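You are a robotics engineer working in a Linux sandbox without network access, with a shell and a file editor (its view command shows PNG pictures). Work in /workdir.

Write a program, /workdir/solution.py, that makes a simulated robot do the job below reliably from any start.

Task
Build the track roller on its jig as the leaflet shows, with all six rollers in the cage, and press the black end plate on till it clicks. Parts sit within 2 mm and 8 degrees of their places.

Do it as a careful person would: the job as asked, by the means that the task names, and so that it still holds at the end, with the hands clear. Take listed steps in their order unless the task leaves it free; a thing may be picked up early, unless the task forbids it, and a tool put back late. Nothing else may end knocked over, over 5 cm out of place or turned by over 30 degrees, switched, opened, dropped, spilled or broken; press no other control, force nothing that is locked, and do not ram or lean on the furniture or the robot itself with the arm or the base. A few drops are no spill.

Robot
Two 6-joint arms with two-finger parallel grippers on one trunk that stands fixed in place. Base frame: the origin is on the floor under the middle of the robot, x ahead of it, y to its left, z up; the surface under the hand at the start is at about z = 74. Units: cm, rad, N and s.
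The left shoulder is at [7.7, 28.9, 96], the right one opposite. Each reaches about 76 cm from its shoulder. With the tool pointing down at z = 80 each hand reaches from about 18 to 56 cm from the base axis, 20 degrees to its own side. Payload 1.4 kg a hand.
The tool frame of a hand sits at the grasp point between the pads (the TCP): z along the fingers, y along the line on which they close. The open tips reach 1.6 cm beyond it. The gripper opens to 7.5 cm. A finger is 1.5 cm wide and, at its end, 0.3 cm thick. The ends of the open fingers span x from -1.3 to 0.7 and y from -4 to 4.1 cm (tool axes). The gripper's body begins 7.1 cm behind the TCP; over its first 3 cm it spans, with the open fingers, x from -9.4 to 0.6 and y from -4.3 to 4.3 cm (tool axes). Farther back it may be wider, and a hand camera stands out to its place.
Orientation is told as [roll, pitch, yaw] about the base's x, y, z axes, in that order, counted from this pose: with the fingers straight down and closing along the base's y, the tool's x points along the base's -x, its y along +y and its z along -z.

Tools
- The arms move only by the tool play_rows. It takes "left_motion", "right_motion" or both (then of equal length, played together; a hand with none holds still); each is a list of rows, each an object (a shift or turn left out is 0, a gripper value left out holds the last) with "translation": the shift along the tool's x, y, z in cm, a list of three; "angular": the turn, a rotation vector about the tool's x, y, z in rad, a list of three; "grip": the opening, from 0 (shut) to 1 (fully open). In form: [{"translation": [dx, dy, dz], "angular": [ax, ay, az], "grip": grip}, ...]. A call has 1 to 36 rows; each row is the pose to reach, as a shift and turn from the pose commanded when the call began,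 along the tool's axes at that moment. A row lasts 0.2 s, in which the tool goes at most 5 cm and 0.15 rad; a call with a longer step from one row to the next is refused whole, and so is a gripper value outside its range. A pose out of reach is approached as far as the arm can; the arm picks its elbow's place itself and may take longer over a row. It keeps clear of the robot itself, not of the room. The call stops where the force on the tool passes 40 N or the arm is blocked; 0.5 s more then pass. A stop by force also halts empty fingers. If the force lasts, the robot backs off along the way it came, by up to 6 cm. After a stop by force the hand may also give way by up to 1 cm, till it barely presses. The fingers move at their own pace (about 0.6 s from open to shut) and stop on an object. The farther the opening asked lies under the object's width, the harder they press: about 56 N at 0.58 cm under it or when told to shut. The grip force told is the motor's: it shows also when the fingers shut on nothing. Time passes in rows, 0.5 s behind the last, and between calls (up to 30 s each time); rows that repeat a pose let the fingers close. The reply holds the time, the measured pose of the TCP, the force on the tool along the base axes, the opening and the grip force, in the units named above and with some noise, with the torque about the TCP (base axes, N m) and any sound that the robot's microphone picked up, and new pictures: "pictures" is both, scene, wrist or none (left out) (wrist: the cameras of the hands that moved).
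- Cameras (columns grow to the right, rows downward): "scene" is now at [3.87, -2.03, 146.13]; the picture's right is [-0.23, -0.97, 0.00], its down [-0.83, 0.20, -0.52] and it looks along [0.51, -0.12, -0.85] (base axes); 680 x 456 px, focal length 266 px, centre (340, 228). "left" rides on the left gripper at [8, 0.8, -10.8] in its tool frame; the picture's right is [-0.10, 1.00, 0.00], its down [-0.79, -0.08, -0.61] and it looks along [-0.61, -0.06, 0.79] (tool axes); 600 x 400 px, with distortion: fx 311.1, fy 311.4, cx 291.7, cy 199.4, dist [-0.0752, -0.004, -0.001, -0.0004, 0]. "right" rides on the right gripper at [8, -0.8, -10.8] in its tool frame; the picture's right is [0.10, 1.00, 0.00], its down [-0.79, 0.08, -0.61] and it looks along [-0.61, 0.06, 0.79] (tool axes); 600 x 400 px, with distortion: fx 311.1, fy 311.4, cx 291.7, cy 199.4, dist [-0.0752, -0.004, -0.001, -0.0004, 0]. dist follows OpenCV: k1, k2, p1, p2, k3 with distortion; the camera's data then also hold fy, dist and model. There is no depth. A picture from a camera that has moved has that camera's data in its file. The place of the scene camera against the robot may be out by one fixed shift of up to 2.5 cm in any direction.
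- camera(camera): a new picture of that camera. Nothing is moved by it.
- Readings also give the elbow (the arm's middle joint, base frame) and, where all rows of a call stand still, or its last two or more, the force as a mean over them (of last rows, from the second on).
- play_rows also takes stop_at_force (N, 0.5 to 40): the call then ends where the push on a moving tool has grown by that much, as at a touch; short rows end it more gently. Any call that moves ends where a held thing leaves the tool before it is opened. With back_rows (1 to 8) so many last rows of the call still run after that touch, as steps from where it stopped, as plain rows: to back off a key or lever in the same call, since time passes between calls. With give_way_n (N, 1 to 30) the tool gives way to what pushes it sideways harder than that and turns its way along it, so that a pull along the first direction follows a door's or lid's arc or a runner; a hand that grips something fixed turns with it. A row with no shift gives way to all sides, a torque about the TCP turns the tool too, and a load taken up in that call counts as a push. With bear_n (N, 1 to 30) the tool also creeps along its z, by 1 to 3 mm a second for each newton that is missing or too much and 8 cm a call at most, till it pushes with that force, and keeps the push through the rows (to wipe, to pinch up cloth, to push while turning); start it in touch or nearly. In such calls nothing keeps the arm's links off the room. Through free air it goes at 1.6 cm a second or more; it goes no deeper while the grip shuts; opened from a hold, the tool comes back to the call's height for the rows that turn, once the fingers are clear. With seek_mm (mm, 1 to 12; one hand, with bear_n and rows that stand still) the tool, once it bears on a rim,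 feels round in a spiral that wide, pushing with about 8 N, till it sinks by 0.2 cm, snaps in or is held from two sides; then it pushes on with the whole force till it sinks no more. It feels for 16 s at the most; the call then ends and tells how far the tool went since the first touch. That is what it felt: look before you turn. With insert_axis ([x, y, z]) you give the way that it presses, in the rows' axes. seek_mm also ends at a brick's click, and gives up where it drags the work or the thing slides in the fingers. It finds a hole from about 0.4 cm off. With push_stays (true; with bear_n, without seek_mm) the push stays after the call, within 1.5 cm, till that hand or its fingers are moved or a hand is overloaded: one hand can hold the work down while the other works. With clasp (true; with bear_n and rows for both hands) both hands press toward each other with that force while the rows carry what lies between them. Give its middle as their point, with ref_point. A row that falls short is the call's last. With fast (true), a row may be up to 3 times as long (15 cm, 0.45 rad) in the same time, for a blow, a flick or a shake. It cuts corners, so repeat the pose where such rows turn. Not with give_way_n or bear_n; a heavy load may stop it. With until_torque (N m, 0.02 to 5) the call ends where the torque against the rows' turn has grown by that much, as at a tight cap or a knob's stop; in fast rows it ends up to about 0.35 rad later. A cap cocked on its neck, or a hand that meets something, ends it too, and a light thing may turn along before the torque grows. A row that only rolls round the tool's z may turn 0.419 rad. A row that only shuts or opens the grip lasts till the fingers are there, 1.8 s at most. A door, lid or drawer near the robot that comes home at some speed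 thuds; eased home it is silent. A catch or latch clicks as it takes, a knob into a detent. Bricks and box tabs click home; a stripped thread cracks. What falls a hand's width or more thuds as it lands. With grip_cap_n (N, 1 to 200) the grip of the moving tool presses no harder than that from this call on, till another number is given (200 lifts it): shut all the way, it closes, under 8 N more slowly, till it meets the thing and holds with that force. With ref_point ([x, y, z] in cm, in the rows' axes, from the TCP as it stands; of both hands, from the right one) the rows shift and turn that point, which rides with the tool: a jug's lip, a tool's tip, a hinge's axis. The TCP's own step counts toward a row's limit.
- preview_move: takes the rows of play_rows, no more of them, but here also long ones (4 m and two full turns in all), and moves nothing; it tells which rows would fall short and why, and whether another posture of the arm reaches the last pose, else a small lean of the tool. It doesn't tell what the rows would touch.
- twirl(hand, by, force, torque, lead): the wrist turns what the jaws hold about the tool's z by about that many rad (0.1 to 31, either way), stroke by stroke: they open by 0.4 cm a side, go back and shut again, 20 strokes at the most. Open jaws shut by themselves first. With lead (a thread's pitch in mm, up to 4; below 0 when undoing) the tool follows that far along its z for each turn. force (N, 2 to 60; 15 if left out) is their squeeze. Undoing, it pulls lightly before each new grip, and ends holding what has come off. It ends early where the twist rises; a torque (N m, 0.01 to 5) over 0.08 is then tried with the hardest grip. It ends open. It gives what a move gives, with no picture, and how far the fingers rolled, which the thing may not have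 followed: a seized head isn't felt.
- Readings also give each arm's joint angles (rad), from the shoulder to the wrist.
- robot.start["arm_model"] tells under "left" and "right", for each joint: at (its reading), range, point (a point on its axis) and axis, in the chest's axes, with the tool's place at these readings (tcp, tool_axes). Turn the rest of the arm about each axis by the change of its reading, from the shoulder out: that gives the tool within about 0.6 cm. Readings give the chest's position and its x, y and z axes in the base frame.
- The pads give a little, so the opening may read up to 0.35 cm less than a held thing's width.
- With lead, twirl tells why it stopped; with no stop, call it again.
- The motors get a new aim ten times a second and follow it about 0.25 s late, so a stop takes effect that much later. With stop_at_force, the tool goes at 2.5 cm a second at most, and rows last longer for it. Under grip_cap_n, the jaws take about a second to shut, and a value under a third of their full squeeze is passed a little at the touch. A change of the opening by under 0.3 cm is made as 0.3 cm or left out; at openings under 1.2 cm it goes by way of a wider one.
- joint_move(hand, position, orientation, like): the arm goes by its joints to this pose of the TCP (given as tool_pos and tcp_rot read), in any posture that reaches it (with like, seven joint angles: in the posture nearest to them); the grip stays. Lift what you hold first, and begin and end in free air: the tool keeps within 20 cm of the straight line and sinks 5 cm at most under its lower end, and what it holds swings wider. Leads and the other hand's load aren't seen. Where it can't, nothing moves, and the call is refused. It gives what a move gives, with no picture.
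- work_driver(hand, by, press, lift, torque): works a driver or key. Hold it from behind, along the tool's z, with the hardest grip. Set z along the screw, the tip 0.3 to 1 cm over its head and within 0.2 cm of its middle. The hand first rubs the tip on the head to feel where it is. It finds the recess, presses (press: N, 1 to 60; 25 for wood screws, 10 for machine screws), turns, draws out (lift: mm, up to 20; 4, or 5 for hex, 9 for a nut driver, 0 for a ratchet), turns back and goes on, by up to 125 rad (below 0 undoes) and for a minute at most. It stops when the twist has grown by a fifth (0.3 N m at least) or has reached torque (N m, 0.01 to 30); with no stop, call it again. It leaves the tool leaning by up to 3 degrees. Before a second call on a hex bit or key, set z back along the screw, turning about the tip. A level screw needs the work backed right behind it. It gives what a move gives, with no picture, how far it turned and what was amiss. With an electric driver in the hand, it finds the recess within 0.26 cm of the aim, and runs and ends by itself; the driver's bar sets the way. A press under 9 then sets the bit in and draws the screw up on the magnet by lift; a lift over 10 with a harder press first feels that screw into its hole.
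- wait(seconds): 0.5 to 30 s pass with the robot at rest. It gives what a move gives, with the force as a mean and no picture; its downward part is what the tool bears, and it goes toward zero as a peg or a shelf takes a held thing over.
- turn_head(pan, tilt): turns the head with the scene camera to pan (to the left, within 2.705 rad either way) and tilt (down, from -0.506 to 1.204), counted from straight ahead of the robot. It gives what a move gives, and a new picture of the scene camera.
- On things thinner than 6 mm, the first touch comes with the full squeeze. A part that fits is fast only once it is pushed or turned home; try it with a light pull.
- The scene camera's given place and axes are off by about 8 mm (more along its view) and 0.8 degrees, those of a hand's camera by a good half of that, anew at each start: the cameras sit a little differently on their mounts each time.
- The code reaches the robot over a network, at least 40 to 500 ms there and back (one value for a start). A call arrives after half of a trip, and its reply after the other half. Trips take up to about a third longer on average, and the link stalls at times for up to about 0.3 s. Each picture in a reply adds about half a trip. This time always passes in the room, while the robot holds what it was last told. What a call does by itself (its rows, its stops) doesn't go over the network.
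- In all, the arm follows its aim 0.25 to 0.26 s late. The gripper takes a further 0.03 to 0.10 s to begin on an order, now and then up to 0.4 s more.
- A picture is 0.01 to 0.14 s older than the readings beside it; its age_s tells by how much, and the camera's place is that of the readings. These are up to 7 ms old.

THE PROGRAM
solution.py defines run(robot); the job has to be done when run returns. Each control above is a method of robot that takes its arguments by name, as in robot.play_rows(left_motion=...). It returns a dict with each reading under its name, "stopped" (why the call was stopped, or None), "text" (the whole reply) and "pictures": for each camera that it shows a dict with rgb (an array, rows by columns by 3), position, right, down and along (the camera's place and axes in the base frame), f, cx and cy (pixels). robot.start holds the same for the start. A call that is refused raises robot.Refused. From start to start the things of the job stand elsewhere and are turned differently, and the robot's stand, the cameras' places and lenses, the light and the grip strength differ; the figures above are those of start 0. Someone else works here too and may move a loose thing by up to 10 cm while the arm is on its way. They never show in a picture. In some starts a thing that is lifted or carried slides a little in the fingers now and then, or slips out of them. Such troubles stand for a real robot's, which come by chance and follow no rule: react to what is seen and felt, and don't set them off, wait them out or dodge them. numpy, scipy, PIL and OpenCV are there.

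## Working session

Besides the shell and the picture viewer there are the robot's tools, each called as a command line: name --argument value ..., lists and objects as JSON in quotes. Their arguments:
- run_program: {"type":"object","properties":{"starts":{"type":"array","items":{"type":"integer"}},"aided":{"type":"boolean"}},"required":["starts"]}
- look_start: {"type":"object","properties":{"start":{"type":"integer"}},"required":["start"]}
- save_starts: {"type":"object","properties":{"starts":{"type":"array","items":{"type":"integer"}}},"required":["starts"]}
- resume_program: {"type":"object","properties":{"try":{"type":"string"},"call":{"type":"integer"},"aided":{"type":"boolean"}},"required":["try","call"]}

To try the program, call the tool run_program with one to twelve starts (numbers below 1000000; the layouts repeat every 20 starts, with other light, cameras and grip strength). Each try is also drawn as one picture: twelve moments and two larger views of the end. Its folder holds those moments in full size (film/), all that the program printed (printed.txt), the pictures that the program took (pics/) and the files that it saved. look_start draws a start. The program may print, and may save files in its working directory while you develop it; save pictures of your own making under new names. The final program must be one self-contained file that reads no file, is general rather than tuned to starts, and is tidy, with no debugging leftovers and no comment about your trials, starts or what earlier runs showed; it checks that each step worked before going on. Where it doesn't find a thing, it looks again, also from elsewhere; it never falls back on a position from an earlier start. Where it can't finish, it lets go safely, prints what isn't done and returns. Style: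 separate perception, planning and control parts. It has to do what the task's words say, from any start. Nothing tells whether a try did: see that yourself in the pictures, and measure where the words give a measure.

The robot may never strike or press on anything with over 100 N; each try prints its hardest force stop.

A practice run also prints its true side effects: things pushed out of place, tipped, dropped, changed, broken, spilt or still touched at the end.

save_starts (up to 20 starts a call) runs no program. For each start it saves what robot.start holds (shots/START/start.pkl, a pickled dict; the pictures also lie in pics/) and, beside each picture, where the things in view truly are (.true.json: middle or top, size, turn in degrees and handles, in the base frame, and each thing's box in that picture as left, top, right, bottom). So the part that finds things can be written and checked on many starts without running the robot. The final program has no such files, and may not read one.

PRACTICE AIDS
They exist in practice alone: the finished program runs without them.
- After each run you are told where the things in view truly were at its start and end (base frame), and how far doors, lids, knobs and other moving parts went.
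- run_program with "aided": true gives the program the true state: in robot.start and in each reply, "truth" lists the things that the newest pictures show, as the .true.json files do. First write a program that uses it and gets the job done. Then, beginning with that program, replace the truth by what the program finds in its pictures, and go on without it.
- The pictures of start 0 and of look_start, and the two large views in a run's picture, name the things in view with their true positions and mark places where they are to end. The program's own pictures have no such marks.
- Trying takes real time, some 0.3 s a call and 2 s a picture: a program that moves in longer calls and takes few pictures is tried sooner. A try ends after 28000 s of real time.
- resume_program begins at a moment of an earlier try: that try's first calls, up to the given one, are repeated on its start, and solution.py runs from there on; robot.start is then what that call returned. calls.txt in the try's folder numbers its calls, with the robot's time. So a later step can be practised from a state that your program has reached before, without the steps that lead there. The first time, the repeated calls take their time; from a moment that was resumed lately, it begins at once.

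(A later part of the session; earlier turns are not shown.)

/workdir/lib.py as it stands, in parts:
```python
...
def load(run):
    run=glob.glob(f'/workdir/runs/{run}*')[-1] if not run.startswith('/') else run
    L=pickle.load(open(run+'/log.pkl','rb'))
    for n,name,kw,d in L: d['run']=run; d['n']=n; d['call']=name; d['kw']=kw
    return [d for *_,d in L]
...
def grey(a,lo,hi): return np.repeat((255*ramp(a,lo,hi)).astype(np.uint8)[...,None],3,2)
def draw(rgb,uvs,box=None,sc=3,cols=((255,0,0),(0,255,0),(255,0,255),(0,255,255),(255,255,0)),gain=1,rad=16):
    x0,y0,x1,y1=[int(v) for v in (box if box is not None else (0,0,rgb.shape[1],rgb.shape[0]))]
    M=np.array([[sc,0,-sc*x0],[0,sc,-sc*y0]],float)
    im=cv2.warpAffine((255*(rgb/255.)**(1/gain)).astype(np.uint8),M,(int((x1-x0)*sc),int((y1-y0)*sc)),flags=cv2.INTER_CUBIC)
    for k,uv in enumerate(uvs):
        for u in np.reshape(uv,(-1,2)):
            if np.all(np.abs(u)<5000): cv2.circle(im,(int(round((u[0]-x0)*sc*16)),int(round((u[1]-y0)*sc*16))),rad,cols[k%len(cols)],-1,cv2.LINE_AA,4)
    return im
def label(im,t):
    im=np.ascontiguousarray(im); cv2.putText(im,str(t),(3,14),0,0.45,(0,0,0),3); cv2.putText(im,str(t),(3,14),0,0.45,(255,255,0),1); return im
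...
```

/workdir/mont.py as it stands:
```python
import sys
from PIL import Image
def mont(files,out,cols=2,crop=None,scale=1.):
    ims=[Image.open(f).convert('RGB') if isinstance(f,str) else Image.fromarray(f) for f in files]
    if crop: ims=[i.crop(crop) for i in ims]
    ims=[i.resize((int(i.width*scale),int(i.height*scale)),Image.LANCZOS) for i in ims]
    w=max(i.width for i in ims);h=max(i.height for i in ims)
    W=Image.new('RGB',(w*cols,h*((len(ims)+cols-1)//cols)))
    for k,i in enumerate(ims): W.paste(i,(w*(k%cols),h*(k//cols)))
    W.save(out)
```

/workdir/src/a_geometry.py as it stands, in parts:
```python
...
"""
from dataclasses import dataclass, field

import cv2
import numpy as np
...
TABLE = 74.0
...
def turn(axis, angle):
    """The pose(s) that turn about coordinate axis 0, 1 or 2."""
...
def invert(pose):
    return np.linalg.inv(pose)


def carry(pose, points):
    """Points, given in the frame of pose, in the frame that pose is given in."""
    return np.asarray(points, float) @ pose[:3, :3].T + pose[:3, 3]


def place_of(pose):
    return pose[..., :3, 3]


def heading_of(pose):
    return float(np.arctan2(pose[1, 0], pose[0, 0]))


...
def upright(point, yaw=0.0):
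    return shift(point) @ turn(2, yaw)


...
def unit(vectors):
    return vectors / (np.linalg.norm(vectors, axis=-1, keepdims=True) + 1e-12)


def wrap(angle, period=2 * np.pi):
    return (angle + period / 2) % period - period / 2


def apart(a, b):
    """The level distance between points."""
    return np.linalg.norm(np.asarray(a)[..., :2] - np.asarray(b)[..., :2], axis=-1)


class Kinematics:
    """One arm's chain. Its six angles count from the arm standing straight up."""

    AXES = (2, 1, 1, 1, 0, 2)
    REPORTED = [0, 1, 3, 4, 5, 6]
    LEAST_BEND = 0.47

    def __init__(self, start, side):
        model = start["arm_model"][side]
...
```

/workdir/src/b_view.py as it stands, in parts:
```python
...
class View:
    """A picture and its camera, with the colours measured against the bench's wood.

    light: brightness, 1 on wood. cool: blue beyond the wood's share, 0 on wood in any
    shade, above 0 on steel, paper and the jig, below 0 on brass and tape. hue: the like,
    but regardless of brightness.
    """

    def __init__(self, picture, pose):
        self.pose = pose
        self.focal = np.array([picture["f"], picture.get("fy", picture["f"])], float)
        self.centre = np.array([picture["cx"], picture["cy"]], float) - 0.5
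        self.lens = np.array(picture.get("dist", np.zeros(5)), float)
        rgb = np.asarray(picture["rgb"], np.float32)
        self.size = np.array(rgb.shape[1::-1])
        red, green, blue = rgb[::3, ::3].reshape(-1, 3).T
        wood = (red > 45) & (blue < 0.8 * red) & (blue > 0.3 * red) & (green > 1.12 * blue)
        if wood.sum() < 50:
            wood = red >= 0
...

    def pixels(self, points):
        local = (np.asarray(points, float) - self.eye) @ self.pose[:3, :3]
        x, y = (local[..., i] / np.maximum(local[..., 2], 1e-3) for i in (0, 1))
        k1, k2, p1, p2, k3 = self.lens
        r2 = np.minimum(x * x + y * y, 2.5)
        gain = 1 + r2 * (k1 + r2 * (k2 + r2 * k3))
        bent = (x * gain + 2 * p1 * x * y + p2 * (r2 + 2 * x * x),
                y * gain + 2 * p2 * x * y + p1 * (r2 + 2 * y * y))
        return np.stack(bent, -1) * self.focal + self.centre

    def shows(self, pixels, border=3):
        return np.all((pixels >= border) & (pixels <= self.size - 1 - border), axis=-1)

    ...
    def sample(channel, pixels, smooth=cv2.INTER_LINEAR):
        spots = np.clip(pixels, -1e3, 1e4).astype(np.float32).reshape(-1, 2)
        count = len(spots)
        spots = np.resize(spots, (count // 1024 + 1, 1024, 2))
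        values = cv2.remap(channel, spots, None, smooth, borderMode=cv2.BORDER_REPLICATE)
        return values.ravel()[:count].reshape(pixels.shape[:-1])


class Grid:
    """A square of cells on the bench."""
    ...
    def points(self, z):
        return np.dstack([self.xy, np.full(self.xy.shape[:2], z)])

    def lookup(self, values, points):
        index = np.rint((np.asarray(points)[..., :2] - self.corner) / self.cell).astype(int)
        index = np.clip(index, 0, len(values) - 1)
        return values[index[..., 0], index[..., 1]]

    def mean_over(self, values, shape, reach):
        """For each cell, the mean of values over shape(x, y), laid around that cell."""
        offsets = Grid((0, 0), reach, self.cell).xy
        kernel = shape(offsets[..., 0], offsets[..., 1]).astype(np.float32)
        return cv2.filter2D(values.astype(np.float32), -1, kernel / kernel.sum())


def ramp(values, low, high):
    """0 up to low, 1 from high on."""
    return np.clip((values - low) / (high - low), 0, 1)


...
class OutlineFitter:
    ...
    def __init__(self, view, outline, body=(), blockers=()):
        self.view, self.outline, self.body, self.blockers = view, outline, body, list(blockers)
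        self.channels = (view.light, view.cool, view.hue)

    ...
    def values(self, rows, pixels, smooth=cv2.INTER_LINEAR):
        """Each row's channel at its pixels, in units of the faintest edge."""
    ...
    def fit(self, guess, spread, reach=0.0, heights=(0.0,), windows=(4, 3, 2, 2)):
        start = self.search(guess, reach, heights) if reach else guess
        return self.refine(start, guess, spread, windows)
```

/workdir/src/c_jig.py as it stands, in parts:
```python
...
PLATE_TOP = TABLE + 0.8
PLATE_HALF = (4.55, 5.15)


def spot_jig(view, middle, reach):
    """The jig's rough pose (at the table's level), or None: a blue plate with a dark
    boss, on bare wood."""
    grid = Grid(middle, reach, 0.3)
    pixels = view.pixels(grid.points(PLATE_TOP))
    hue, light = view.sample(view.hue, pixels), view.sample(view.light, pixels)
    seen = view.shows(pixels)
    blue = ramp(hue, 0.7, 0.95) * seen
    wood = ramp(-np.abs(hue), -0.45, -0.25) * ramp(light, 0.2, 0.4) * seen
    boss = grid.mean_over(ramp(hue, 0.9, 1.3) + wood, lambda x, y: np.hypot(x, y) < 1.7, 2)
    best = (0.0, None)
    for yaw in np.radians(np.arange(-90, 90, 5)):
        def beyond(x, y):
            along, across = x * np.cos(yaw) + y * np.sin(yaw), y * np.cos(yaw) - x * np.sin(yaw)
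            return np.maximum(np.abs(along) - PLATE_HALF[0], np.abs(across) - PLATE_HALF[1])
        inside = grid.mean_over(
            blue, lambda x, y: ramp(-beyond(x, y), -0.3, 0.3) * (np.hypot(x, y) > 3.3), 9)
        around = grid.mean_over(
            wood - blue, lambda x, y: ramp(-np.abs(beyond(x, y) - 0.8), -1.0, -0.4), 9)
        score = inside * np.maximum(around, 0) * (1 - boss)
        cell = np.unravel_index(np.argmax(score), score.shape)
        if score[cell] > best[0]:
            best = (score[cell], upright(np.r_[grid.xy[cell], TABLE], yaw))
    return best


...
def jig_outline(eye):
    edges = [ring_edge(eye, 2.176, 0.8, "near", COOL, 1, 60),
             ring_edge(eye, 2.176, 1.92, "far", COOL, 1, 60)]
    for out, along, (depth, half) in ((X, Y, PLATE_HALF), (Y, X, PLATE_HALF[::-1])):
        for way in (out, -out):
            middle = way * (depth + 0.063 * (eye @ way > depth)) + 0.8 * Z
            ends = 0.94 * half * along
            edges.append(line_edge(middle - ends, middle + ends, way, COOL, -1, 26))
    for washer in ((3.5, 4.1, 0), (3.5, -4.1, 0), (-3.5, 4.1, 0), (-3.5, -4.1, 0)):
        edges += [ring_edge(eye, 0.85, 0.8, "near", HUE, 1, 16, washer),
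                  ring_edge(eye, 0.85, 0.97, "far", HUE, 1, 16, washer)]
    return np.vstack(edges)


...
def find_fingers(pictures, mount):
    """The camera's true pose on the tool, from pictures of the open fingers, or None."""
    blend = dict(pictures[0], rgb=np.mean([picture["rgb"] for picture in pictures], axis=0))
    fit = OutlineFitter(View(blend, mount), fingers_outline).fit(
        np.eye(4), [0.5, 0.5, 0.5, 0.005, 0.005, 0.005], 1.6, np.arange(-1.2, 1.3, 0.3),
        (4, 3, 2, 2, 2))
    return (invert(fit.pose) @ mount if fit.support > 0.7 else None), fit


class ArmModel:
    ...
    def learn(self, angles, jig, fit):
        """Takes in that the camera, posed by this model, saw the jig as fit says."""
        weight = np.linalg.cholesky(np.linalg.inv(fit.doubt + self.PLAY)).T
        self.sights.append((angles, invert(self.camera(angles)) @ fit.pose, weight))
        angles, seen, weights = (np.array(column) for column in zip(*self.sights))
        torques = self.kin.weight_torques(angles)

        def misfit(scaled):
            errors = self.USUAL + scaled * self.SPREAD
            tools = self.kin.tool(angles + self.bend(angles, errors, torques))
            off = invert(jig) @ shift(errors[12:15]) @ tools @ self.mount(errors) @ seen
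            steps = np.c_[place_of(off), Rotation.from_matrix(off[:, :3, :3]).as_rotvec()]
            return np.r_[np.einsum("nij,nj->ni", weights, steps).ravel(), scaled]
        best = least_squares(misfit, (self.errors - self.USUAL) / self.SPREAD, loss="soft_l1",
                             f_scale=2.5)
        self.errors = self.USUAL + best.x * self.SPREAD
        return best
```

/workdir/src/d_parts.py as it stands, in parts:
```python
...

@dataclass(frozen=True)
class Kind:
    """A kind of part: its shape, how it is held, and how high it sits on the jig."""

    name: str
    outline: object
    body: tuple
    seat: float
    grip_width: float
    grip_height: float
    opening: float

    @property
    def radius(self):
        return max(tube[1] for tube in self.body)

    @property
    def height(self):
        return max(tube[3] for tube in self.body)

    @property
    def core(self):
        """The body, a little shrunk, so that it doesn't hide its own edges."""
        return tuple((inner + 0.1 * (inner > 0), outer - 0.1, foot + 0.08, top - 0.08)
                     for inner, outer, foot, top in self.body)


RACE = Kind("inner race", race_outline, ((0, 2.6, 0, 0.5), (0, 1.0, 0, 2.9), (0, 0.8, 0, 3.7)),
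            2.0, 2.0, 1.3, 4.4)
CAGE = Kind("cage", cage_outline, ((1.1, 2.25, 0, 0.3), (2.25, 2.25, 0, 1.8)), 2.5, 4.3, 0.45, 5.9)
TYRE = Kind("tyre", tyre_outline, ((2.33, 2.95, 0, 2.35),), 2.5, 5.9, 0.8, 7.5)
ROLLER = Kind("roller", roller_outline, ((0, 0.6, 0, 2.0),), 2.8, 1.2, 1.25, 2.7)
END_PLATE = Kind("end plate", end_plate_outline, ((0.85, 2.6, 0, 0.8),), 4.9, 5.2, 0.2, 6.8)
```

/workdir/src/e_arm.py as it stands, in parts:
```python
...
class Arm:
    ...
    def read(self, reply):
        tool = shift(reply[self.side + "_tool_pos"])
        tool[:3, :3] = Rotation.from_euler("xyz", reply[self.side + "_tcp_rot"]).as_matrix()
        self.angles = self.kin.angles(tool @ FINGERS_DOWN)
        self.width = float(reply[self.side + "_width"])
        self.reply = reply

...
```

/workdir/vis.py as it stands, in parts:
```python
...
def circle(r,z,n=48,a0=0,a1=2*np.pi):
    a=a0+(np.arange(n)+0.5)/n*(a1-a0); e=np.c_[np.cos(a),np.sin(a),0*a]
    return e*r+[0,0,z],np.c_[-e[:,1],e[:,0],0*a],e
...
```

```bash
cd /workdir && cat > t11.py <<'EOF'
from lib import *
H=pickle.load(open('H.pkl','rb')); ims=[]
HH=[h for h in H if h['name']=='bearing roller lying']+[h for h in H if h['name']=='bearing roller'][::3][:19]
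for h in HH:
    v=h['view']; c=v.pixels(h['foot']+[0,0,1]); b=(*(c-30),*(c+30))
    ims.append(np.vstack([label(draw(h['p']['rgb'],[],box=b,sc=2.4),h['run']),draw(grey(v.hue,-.3,1.2),[],box=b,sc=2.4)]))
mont(ims,'a.png',12)
EOF
python t11.py
```

```text
(no output)
```

View /workdir/a.png

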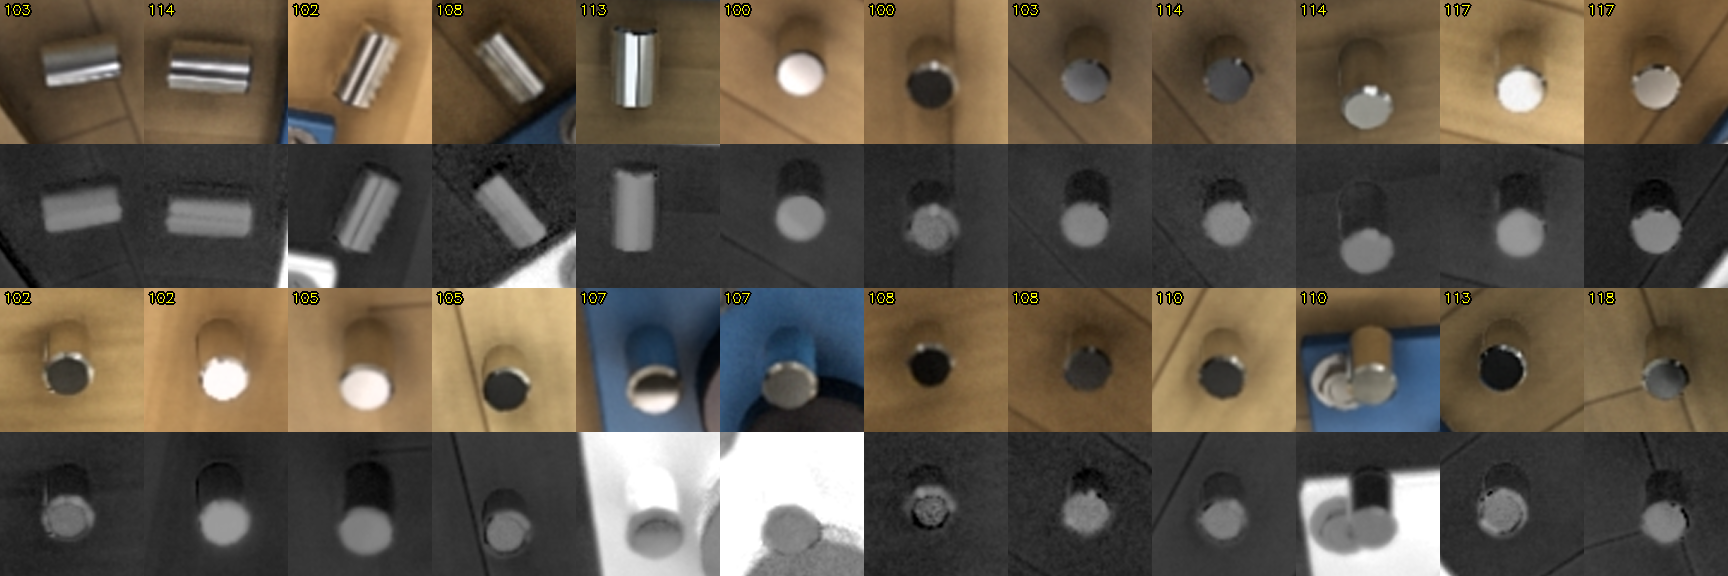

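```bash
cd /workdir && cat > t12.py <<'EOF'
from lib import *
S=pickle.load(open('S.pkl','rb')); ims=[]
s=S[6]; b=[t for t in s['things'] if t['name']=='roller block'][0]; B=upright(np.r_[b['at'][:2],74],b['yaw'])
for z in (1.2,0.5):
    g=Grid((0,0),7,0.03); acc=[]
    for p,C,T in s['wrist']:
        v=View(p,C); px=v.pixels(carry(B,g.points(z))); acc.append(np.where(v.shows(px),v.sample(v.light,px),np.nan))
    m=np.nanmedian(acc,0); ims.append(grey(m,0.3,1.4))
    if z==1.2:
        lab,n=ndimage.label(ndimage.binary_opening(m<0.8,iterations=6))
        for k in range(1,n+1): print(g.xy[lab==k].mean(0).round(2),np.sqrt((lab==k).sum()/np.pi).round(1)*0.03,end='; ')
# leaflet
best=[]
for s in S:
    for p,C,T in s['wrist']:
        v=View(p,C); c=carry(s['jig'],[28,-6,18]); px=v.pixels(c)
        if v.shows(px,60) and (c-v.eye)@C[:3,2]>0: best.append((np.linalg.norm(c-v.eye),p,px))
best.sort(key=lambda a:a[0]); print(len(best))
mont(ims,'b.png',2)
s=S[6]; ims=[draw(s['p']['rgb'],[],box=(270,20,470,150),sc=7)]
mont(ims,'a.png',1)
EOF
python t12.py 2>&1 | grep -v -i warn; ls runs/00*/pics | head -50; ls start0 start0/pics
```

```text
[-2.95 -3.11] 2.4629999999999996; [-2.04 -4.05] 0.645; [-2.04 -0.01] 0.624; [-2.07  3.99] 0.615; [ 2.17 -0.04] 0.6509999999999999; [ 2.18 -4.04] 0.645; [2.16 3.97] 0.63; 21
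runs/002_start1/pics:
000_left.json
000_left.png
000_right.json
000_right.png
000_scene.json
000_scene.png

runs/003_start2/pics:
000_left.json
000_left.png
000_right.json
000_right.png
000_scene.json
000_scene.png
002_right.json
002_right.png
003_right.json
003_right.png
005_right.json
005_right.png
006_right.json
006_right.png
007_right.json
007_right.png
009_right.json
009_right.png
010_right.json
010_right.png
014_right.json
014_right.png
018_right.json
018_right.png
021_right.json
021_right.png
025_right.json
025_right.png
026_right.json
026_right.png
028_right.json
028_right.png

runs/004_start2/pics:
000_left.json
000_left.png
000_right.json
000_right.png
000_scene.json
000_scene.png

start0:
pics

start0/pics:
000_left.json
000_left.png
000_right.json
000_right.png
000_scene.json
000_scene.png
```

View /workdir/a.png

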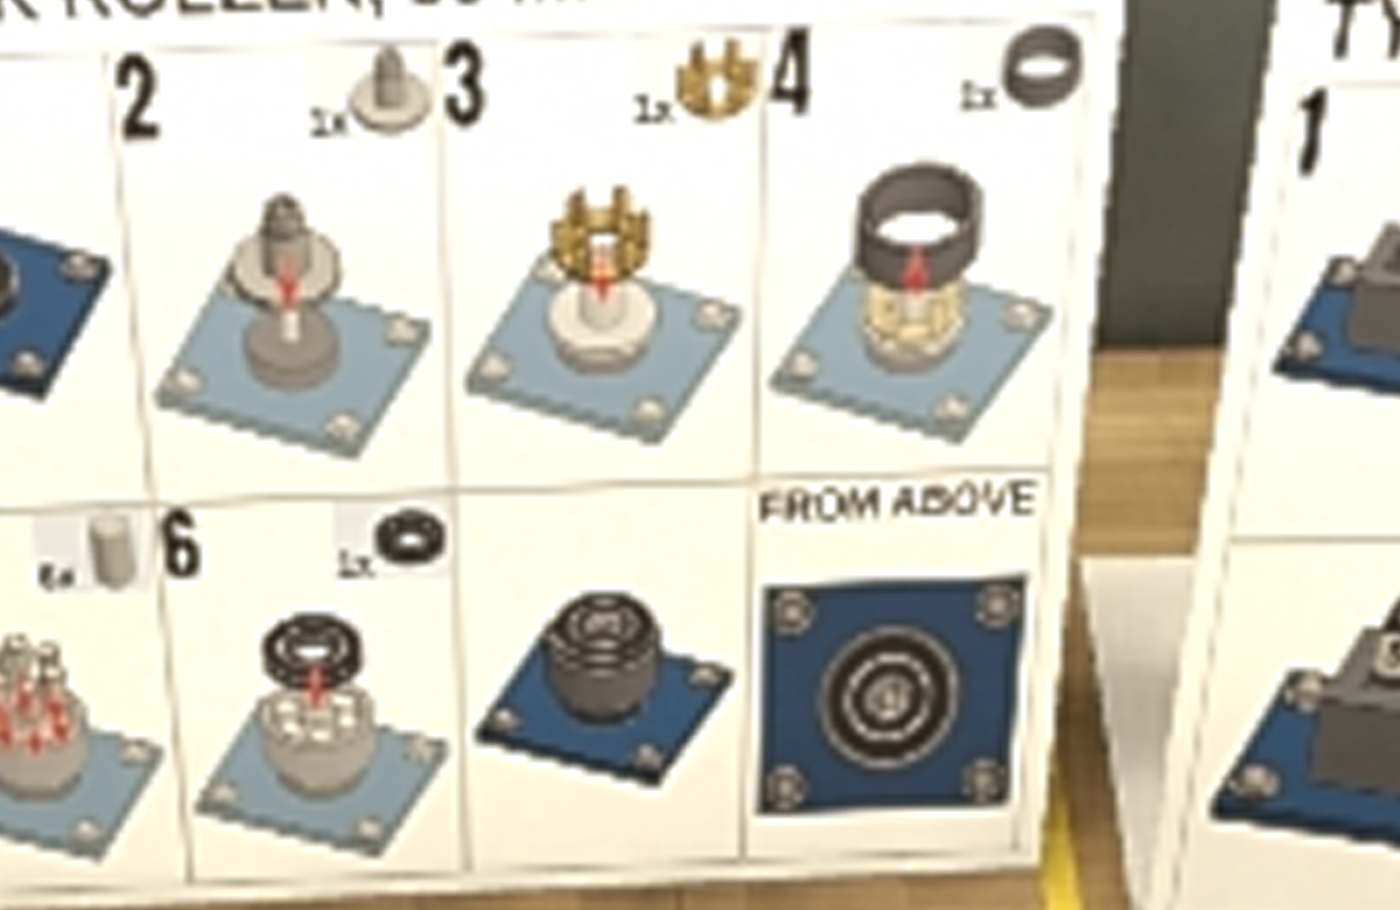

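```bash
cd /workdir && git init -q 2>/dev/null; mv src/e_arm.py src/g_arm.py; python - <<'EOF'
import re
s=open('src/c_jig.py').read()
s=s.replace('''    best = (0.0, None)
''','''    best = (0.2, None)
''').replace('''            best = (score[cell], upright(np.r_[grid.xy[cell], TABLE], yaw))
    return best
''','''            best = (score[cell], upright(np.r_[grid.xy[cell], TABLE], yaw))
    return best[1]
''')
s=s.replace("return (invert(fit.pose) @ mount if fit.support > 0.7 else None), fit","return invert(fit.pose) @ mount if fit.support > 0.7 else None")
s=s.replace("        self.errors = self.USUAL + best.x * self.SPREAD\n        return best\n","        self.errors = self.USUAL + best.x * self.SPREAD\n")
open('src/c_jig.py','w').write(s)
s=open('src/b_view.py').read()
s=s.replace('''    but regardless of brightness.
    """

    def __init__(self, picture, pose):
        self.pose = pose
''','''    but regardless of brightness. The blockers tell what stands in the camera's way.
    """

    def __init__(self, picture, pose, blockers=()):
        self.pose, self.blockers = pose, list(blockers)
''')
s=s.replace('''    def pixels(self, points):
        local =''','''    @cached_property
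    def steel(self):
        return ramp(self.hue, 0.15, 0.35) * ramp(-self.hue, -1.0, -0.85)

    @cached_property
    def brass(self):
        return ramp(-self.hue, 0.1, 0.3)

    @cached_property
    def foreign(self):
        """Neither wood nor yellow tape."""
        return ramp(self.hue, 0.18, 0.35)

    @cached_property
    def shade(self):
        return -np.log(np.clip(self.light, 0.1, 1.3))

    def pixels(self, points):
        local =''')
s=s.replace("self.view, self.outline, self.body, self.blockers = view, outline, body, list(blockers)","self.view, self.outline, self.body = view, outline, body\n        self.blockers = view.blockers + list(blockers)")
open('src/b_view.py','w').write(s)
s=open('src/a_geometry.py').read()
s=s.replace("from dataclasses import dataclass, field\n","from dataclasses import dataclass\nfrom functools import cached_property\n")
open('src/a_geometry.py','w').write(s)
s=open('src/d_parts.py').read()
i=s.index('@dataclass(frozen=True)')
s=s[:i]+'''@dataclass(frozen=True)
class Kind:
    """A kind of part: its shape, how it is held, and how high it sits on the jig.

    grip_height: of the fingertips over its underside. facets: in how many equal steps
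    round it the fingers may take hold (0 for anywhere). entry: the height at which its
    underside first meets the work on the jig.
    """

    name: str
    outline: object
    body: tuple
    grip_width: float
    grip_height: float
    opening: float
    facets: int = 0
    entry: float = 0.0
    seat: float = 0.0

    @property
    def radius(self):
        return max(tube[1] for tube in self.body)

    @property
    def height(self):
        return max(tube[3] for tube in self.body)

    @property
    def core(self):
        """The body, a little shrunk, so that it doesn't hide its own edges."""
        return tuple((inner + 0.1 * (inner > 0), outer - 0.1, foot + 0.08, top - 0.08)
                     for inner, outer, foot, top in self.body)


RACE = Kind("inner race", race_outline, ((0, 2.6, 0, 0.5), (0, 1.0, 0, 2.9), (0, 0.8, 0, 3.7)),
            2.0, 1.3, 4.4, entry=3.9, seat=2.0)
CAGE = Kind("cage", cage_outline, ((1.1, 2.25, 0, 0.3), (2.25, 2.25, 0, 1.8)),
            4.3, 0.65, 6.0, facets=6, entry=5.2, seat=2.5)
TYRE = Kind("tyre", tyre_outline, ((2.33, 2.95, 0, 2.35),), 5.9, 0.9, 7.5, entry=4.5, seat=2.5)
ROLLER = Kind("roller", roller_outline, ((0, 0.6, 0, 2.0),), 1.2, 1.2, 2.7, entry=4.9, seat=2.8)
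FALLEN_ROLLER = Kind("fallen roller", None, ((0, 1.1, 0, 1.2),), 1.2, 0.2, 2.7, facets=2)
END_PLATE = Kind("end plate", end_plate_outline, ((0.85, 2.6, 0, 0.8),),
                 5.2, 0.15, 6.9, entry=5.7, seat=4.9)
PITCH_RADIUS = 1.66


@dataclass(eq=False)
class Thing:
    """A part on the bench or on the jig. A fallen roller's x lies across its axis."""

    kind: Kind
    pose: np.ndarray
    score: float = 1.0

    @property
    def foot(self):
        return place_of(self.pose)
'''
open('src/d_parts.py','w').write(s)
EOF
cat > src/e_survey.py <<'EOF'

# ======================================================================================
# Perception: the bench
# ======================================================================================


class Plan:
    """Views of the bench, laid onto a grid at any height and blended."""

    def __init__(self, views, middle, reach, cell=0.2):
        self.views, self.grid, self.layers = views, Grid(middle, reach, cell), {}

    def layer(self, feature, height):
        if (feature, height) not in self.layers:
            total = count = 0
            for view in self.views:
                pixels = view.pixels(self.grid.points(TABLE + height))
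                shown = view.shows(pixels)
                total, count = total + shown * view.sample(getattr(view, feature), pixels), count + shown
            self.layers[feature, height] = total / np.maximum(count, 1)
        return self.layers[feature, height]

    def ring(self, feature, height, inner, outer):
        """For each cell, the feature's mean over a ring round it."""
        return self.grid.mean_over(self.layer(feature, height),
                                   lambda x, y: (np.hypot(x, y) >= inner) & (np.hypot(x, y) <= outer), outer)

    def likeness(self, kind):
        """For each cell, how much it looks as if such a part stood on the table there."""
        ring = self.ring
        if kind is ROLLER:
            return ring("steel", 2.0, 0, 0.45) * ramp(-ring("steel", 2.0, 1.3, 2.0), -0.45, -0.1)
        if kind is CAGE:
            return (ramp(ring("brass", 0.8, 1.2, 2.2) - ring("brass", 0.8, 3, 4), 0.1, 0.55)
                    * ramp(-ring("steel", 0.8, 0, 4.2), -0.5, -0.2))
        if kind is TYRE:
            return (ring("steel", 2.35, 2.45, 2.85) ** 2 * ramp(-ring("steel", 2.35, 0, 2), -0.9, -0.5)
                    * ramp(-ring("steel", 2.35, 3.4, 4.2), -0.7, -0.25))
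        rim = ring("shade", 0.8, 2.0, 2.4)
        marked = ramp(rim - ring("shade", 0.8, 1.45, 1.75), 0.1, 0.45) * ramp(rim, 0.2, 0.6)
        disc = ring("steel", 0.7, 1.9, 2.4) * ramp(-ring("steel", 0.7, 3.4, 4.2), -0.7, -0.15)
        return disc * (marked if kind is END_PLATE else ring("steel", 0.7, 0, 2.3) * (1 - marked))

    def peaks(self, kind, scores, least, height=0.0):
        """The things that the scores point at, the best first."""
        tops = (scores >= ndimage.maximum_filter(scores, 7)) & (scores > least)
        things = []
        for score, xy in sorted(zip(scores[tops], self.grid.xy[tops]), key=lambda top: -top[0]):
            if all(apart(xy, thing.foot) > 2 * kind.radius for thing in things):
                things.append(Thing(kind, upright(np.r_[xy, TABLE + height]), float(score)))
        return things


BLOCK_HALF, BLOCK_HEIGHT = (4.0, 5.8), 1.2
BLOCK_HOLES = np.array([(x, y, 0) for x in (-2.1, 2.1) for y in (-4.0, 0, 4.0)])


def spot_block(plan):
    """The pose of the wooden block, known by its six holes, or None."""
    darker = plan.ring("shade", BLOCK_HEIGHT, 0, 0.5) - plan.ring("shade", BLOCK_HEIGHT, 0.9, 1.4)
    filled = plan.ring("steel", BLOCK_HEIGHT + 1, 0, 0.5)
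    holes = np.maximum(ramp(darker, 0, 0.4), filled) * (1 - plan.ring("foreign", BLOCK_HEIGHT, 0.9, 2.5)) ** 3
    best = (0.2, None)
    for yaw in np.radians(np.arange(-90, 90, 3)):
        marks = np.sort([np.roll(holes, -np.rint(hole[:2] / plan.grid.cell).astype(int), (0, 1))
                         for hole in carry(turn(2, yaw), BLOCK_HOLES)], axis=0)[:4].mean(0)
        cell = np.unravel_index(np.argmax(marks), marks.shape)
        if marks[cell] > best[0]:
            best = (marks[cell], upright(np.r_[plan.grid.xy[cell], TABLE], yaw))
    return best[1]


def spot_fallen_roller(view, point):
    """The pose of a roller that lies on its side near point, or None: a steel oblong."""
    plan = Plan([view], point, 3.0, 0.05)
    steel = ndimage.binary_opening(plan.layer("steel", point[2] - TABLE + 1.05) > 0.5, iterations=3)
    patches, count = ndimage.label(steel)
    for cells in sorted((plan.grid.xy[patches == index + 1] for index in range(count)),
                        key=lambda cells: apart(cells.mean(0), point))[:1]:
        spreads, ways = np.linalg.eigh(np.cov(cells.T))
        breadth, length = np.sqrt(12 * spreads)
        if 1.5 < length < 2.6 and 0.45 < breadth < min(1.25, length / 1.55):
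            across = ways[:, 0]
            to_eye = unit(view.eye - point)[:2] @ across
            middle = cells.mean(0) - 0.2 * to_eye * across
            return upright(np.r_[middle, point[2]], np.arctan2(across[1], across[0]))
    return None


class Bench:
    """What is known of the bench: the jig, the block, the parts, and what else is there."""

    BAY = 25.0
    PLATFORM = 16.0

    def __init__(self, view, jig):
        self.jig, self.loose, self.built = jig, [], []
        plan = Plan([view], (44, 0), 48)
        self.grid = plan.grid
        cells = self.grid.points(TABLE)
        hidden = cells[..., 0] < self.PLATFORM + 6
        foreign = plan.layer("foreign", 0) * (apart(cells, self.axis) > 9)
        bulk = self.grid.mean_over(foreign, lambda x, y: np.hypot(x, y) < 4.5, 4.5) > 0.72
        self.scenery = (self.distance_to(bulk) < 2.8) & ~hidden
        self.block = spot_block(Plan([view], self.axis, 26))
        self.survey(plan)
        self.heights = self.other_heights(plan, (foreign > 0.5) & ~hidden)

    @property
    def axis(self):
        return place_of(self.jig)

    def distance_to(self, cells):
        return ndimage.distance_transform_edt(~cells) * self.grid.cell

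    def other_heights(self, plan, foreign):
        """How high things may stand that are no part of the job. Leaflets lean back."""
        cells = self.grid.points(TABLE)
        for thing in self.loose:
            foreign &= apart(cells, thing.foot) > thing.kind.radius + 0.5 + 0.9 * thing.kind.height
        foreign = ndimage.binary_opening(foreign, iterations=2)
        pale = plan.layer("steel", 0) * (plan.layer("shade", 0) < -0.1)
        paper = self.scenery & (self.grid.mean_over(pale, lambda x, y: np.hypot(x, y) < 4, 4) > 0.2)
        slope = 2.2 * self.distance_to(~(self.scenery | foreign))
        others = foreign & (self.distance_to(paper) > 2)
        return np.where(self.distance_to(others) < 0.8, 6.0, 0) + np.minimum(slope, 27) * (
            (self.distance_to(paper) <= 2) & (foreign | self.scenery))

    def survey(self, plan, kinds=(END_PLATE, RACE, TYRE, CAGE, ROLLER)):
        """Adds the parts that the plan shows on the table, as far as any are missing."""
        cells = plan.grid.points(TABLE)
        local = carry(invert(self.jig), cells)
        plausible = (~self.grid.lookup(self.scenery, cells) & (cells[..., 0] > self.PLATFORM)
                     & (beyond_box(local, PLATE_HALF) > 0.5))
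        weight = plausible * (1 - 0.6 * ramp(np.abs(local[..., 1]), self.BAY, self.BAY + 2))
        for kind in kinds:
            for thing in plan.peaks(kind, plan.likeness(kind) * weight, 0.42):
                self.add(thing)

    def survey_jig(self, views):
        """Finds the rollers on and close to the jig, whose tops agree in many views."""
        plan = Plan(views, self.axis, 9.0, 0.1)
        local = carry(invert(self.jig), plan.grid.points(TABLE))
        beyond = beyond_box(local, PLATE_HALF)
        washer = apart(np.abs(local), WASHER)
        for height, plausible in ((PLATE_TOP - TABLE, (beyond < 0.3) & (apart(local, 0 * Z) > 2.6)),
                                  (0.0, beyond > 0.4)):
            top = height + ROLLER.height
            scores = plan.ring("steel", top, 0, 0.45) - plan.ring("steel", top, 0.8, 1.2)
            for thing in plan.peaks(ROLLER, scores * plausible * (washer > 1.0), 0.45, height):
                self.loose = [other for other in self.loose if other.kind is not ROLLER
                              or apart(other.foot, thing.foot) > 1.2]
                self.add(thing)

    def add(self, thing):
        if self.missing(thing.kind) > 0 and all(
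                apart(thing.foot, other.foot) > thing.kind.radius + other.kind.radius - 0.4
                for other in self.loose):
            self.loose.append(thing)

    def missing(self, kind):
        """How many parts of the kind have not been found."""
        kinds = (ROLLER, FALLEN_ROLLER) if kind in (ROLLER, FALLEN_ROLLER) else (kind,)
        return (6 if ROLLER in kinds else 1) - sum(thing.kind in kinds for thing in self.loose + self.built)
EOF
python - <<'EOF'
s=open('/workdir/src/a_geometry.py').read()
s=s.replace('''class Kinematics:''','''def beyond_box(points, half):
    """How far points lie outside a level rectangle about the origin; below zero inside."""
    over = np.abs(np.asarray(points)[..., :2]) - half
    return np.linalg.norm(np.maximum(over, 0), axis=-1) + np.minimum(over.max(-1), 0)


class Kinematics:''')
open('/workdir/src/a_geometry.py','w').write(s)
s=open('/workdir/src/c_jig.py').read()
s=s.replace("PLATE_HALF = (4.55, 5.15)\n","PLATE_HALF = (4.55, 5.15)\nWASHER = np.array([3.5, 4.1, 0.0])\n")
s=s.replace("for washer in ((3.5, 4.1, 0), (3.5, -4.1, 0), (-3.5, 4.1, 0), (-3.5, -4.1, 0)):","for washer in WASHER * [(1, 1, 0), (1, -1, 0), (-1, 1, 0), (-1, -1, 0)]:")
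open('/workdir/src/c_jig.py','w').write(s)
EOF
cat > t13.py <<'EOF'
from lib import *
S=pickle.load(open('S.pkl','rb')); ims=[]
KN={'flanged inner race':RACE,'brass cage':CAGE,'steel tyre':TYRE,'black end plate':END_PLATE,'bearing roller':ROLLER}
for s in S:
    t0=time.time(); v=View(s['p'],s['pose']); B=Bench(v,s['jig']); B.survey_jig([View(p,C) for p,C,T in s['wrist'][:10]])
    b=[t for t in s['things'] if t['name']=='roller block'][0]
    T=[t for t in s['things'] if t['name'] in KN]
    miss=[(t['name'],carry(invert(s['jig']),t['at']).round(1)) for t in T if not any(o.kind is KN[t['name']] and apart(o.foot,t['at'])<1.3 and abs(o.foot[2]-t['z'][0])<0.3 for o in B.loose)]
    fa=[(o.kind.name,round(o.score,2),carry(invert(s['jig']),o.foot).round(1)) for o in B.loose if not any(o.kind is KN[t['name']] and apart(o.foot,t['at'])<1.3 for t in T)]
    print(s['run'],'block',apart(place_of(B.block),b['at']).round(2),np.degrees(wrap(heading_of(B.block)-b['yaw'],np.pi)).round(),'min',min(round(o.score,2) for o in B.loose),'miss',miss,'false',fa,round(time.time()-t0,1))
    im=grey(B.heights,0,14); im[...,2]|=B.scenery.astype(np.uint8)*90
    for o in B.loose: cv2.circle(im,tuple(int(x) for x in ((o.foot[:2]-B.grid.corner)/.2)[::-1]),int(o.kind.radius*5),(255,255,0),1)
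    ims.append(label(im[::-1,::-1][60:420].copy(),s['run']))
mont(ims[:8],'a.png',4,scale=0.85)
res={}
for h in pickle.load(open('H.pkl','rb')):
    P=Plan([h['view']],h['foot'],6); near=apart(P.grid.xy,h['foot'])<1.3
    res.setdefault(h['name'],[]).append([P.likeness(k)[near].max() for k in KN.values()])
    if 'roller' in h['name']:
        f=spot_fallen_roller(h['view'],h['foot'])
        if (f is not None) or 'lying' in h['name']: print(h['name'],h['run'],None if f is None else ((place_of(f)-h['foot']).round(2),np.degrees([heading_of(f),h['yaw']]).round()))
for k,a in res.items(): print(k,len(a),'min',np.min(a,0).round(2),'max',np.max(a,0).round(2))
EOF
python t13.py 2>&1 | grep -v -i warn
```

```text
100 block 0.53 0.0 min 0.49 miss [] false [] 1.1
103 block 0.41 1.0 min 0.54 miss [('brass cage', array([-15.3,   3.2,   0.9]))] false [('cage', 0.65, array([ 29.7, -22.4,   0. ]))] 0.9
114 block 0.43 0.0 min 0.8 miss [('black end plate', array([ 14.5, -10.6,   0.4]))] false [] 0.9
117 block 0.74 -3.0 min 0.62 miss [('bearing roller', array([-17.3,  -4. ,   1. ])), ('bearing roller', array([-16. , -20.4,   1. ]))] false [('roller', 0.65, array([ 3. , -9.7,  0. ])), ('roller', 0.62, array([-0.4, -9.7,  0. ]))] 0.9
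102 block 0.28 1.0 min 0.71 miss [] false [] 0.9
105 block 0.22 -0.0 min 0.57 miss [] false [] 1.0
107 block 0.22 -0.0 min 0.44 miss [('bearing roller', array([-1.2,  2.8,  1.8])), ('bearing roller', array([ 3.2, -1.3,  1.8]))] false [('roller', 0.45, array([-5.2, -4.2,  0. ])), ('roller', 0.44, array([-5.1,  4. ,  0. ]))] 0.9
108 block 0.35 -2.0 min 0.5 miss [] false [] 0.9
110 block 0.53 -1.0 min 0.45 miss [('bearing roller', array([-4.5, -3.3,  1.8]))] false [('roller', 0.64, array([-5.1,  3.9,  0. ]))] 1.0
113 block 0.33 0.0 min 0.61 miss [] false [] 0.9
118 block 0.19 -1.0 min 0.6 miss [('bearing roller', array([-1.4,  8.9,  1. ]))] false [] 1.0
119 block 0.09 -1.0 min 0.5 miss [('brass cage', array([ 5. , 27.7,  0.9])), ('bearing roller', array([2.8, 2.7, 1.8]))] false [('cage', 0.58, array([21.7, 24. ,  0. ])), ('roller', 0.5, array([-5.4, -1.3,  0. ]))] 0.9
bearing roller lying 103 (array([-0.23, -0.04,  0.  ]), array([-102.,   80.]))
bearing roller lying 114 (array([ 0.12, -0.16,  0.  ]), array([-179.,  179.]))
bearing roller lying 102 (array([0.17, 0.08, 0.  ]), array([166., -13.]))
bearing roller lying 108 (array([-0.17, -0.  ,  0.  ]), array([ 179., -181.]))
bearing roller lying 113 (array([-0.09, -0.39,  0.  ]), array([-90.,  89.]))
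bearing roller 67 min [0.   0.   0.   0.   0.38] max [0.19 0.47 0.2  0.09 1.  ]
black end plate 13 min [0.41 0.   0.08 0.84 0.41] max [0.73 0.01 0.16 0.99 0.55]
steel tyre 11 min [0.06 0.   0.76 0.   0.  ] max [0.09 0.33 1.   0.19 0.08]
brass cage 13 min [ 0.    0.87  0.   -0.    0.  ] max [0.02 1.   0.03 0.11 1.  ]
flanged inner race 12 min [0.49 0.   0.11 0.   0.04] max [0.96 0.04 0.16 0.28 0.39]
bearing roller lying 5 min [0.01 0.   0.   0.   0.86] max [0.06 0.   0.03 0.03 0.9 ]
```

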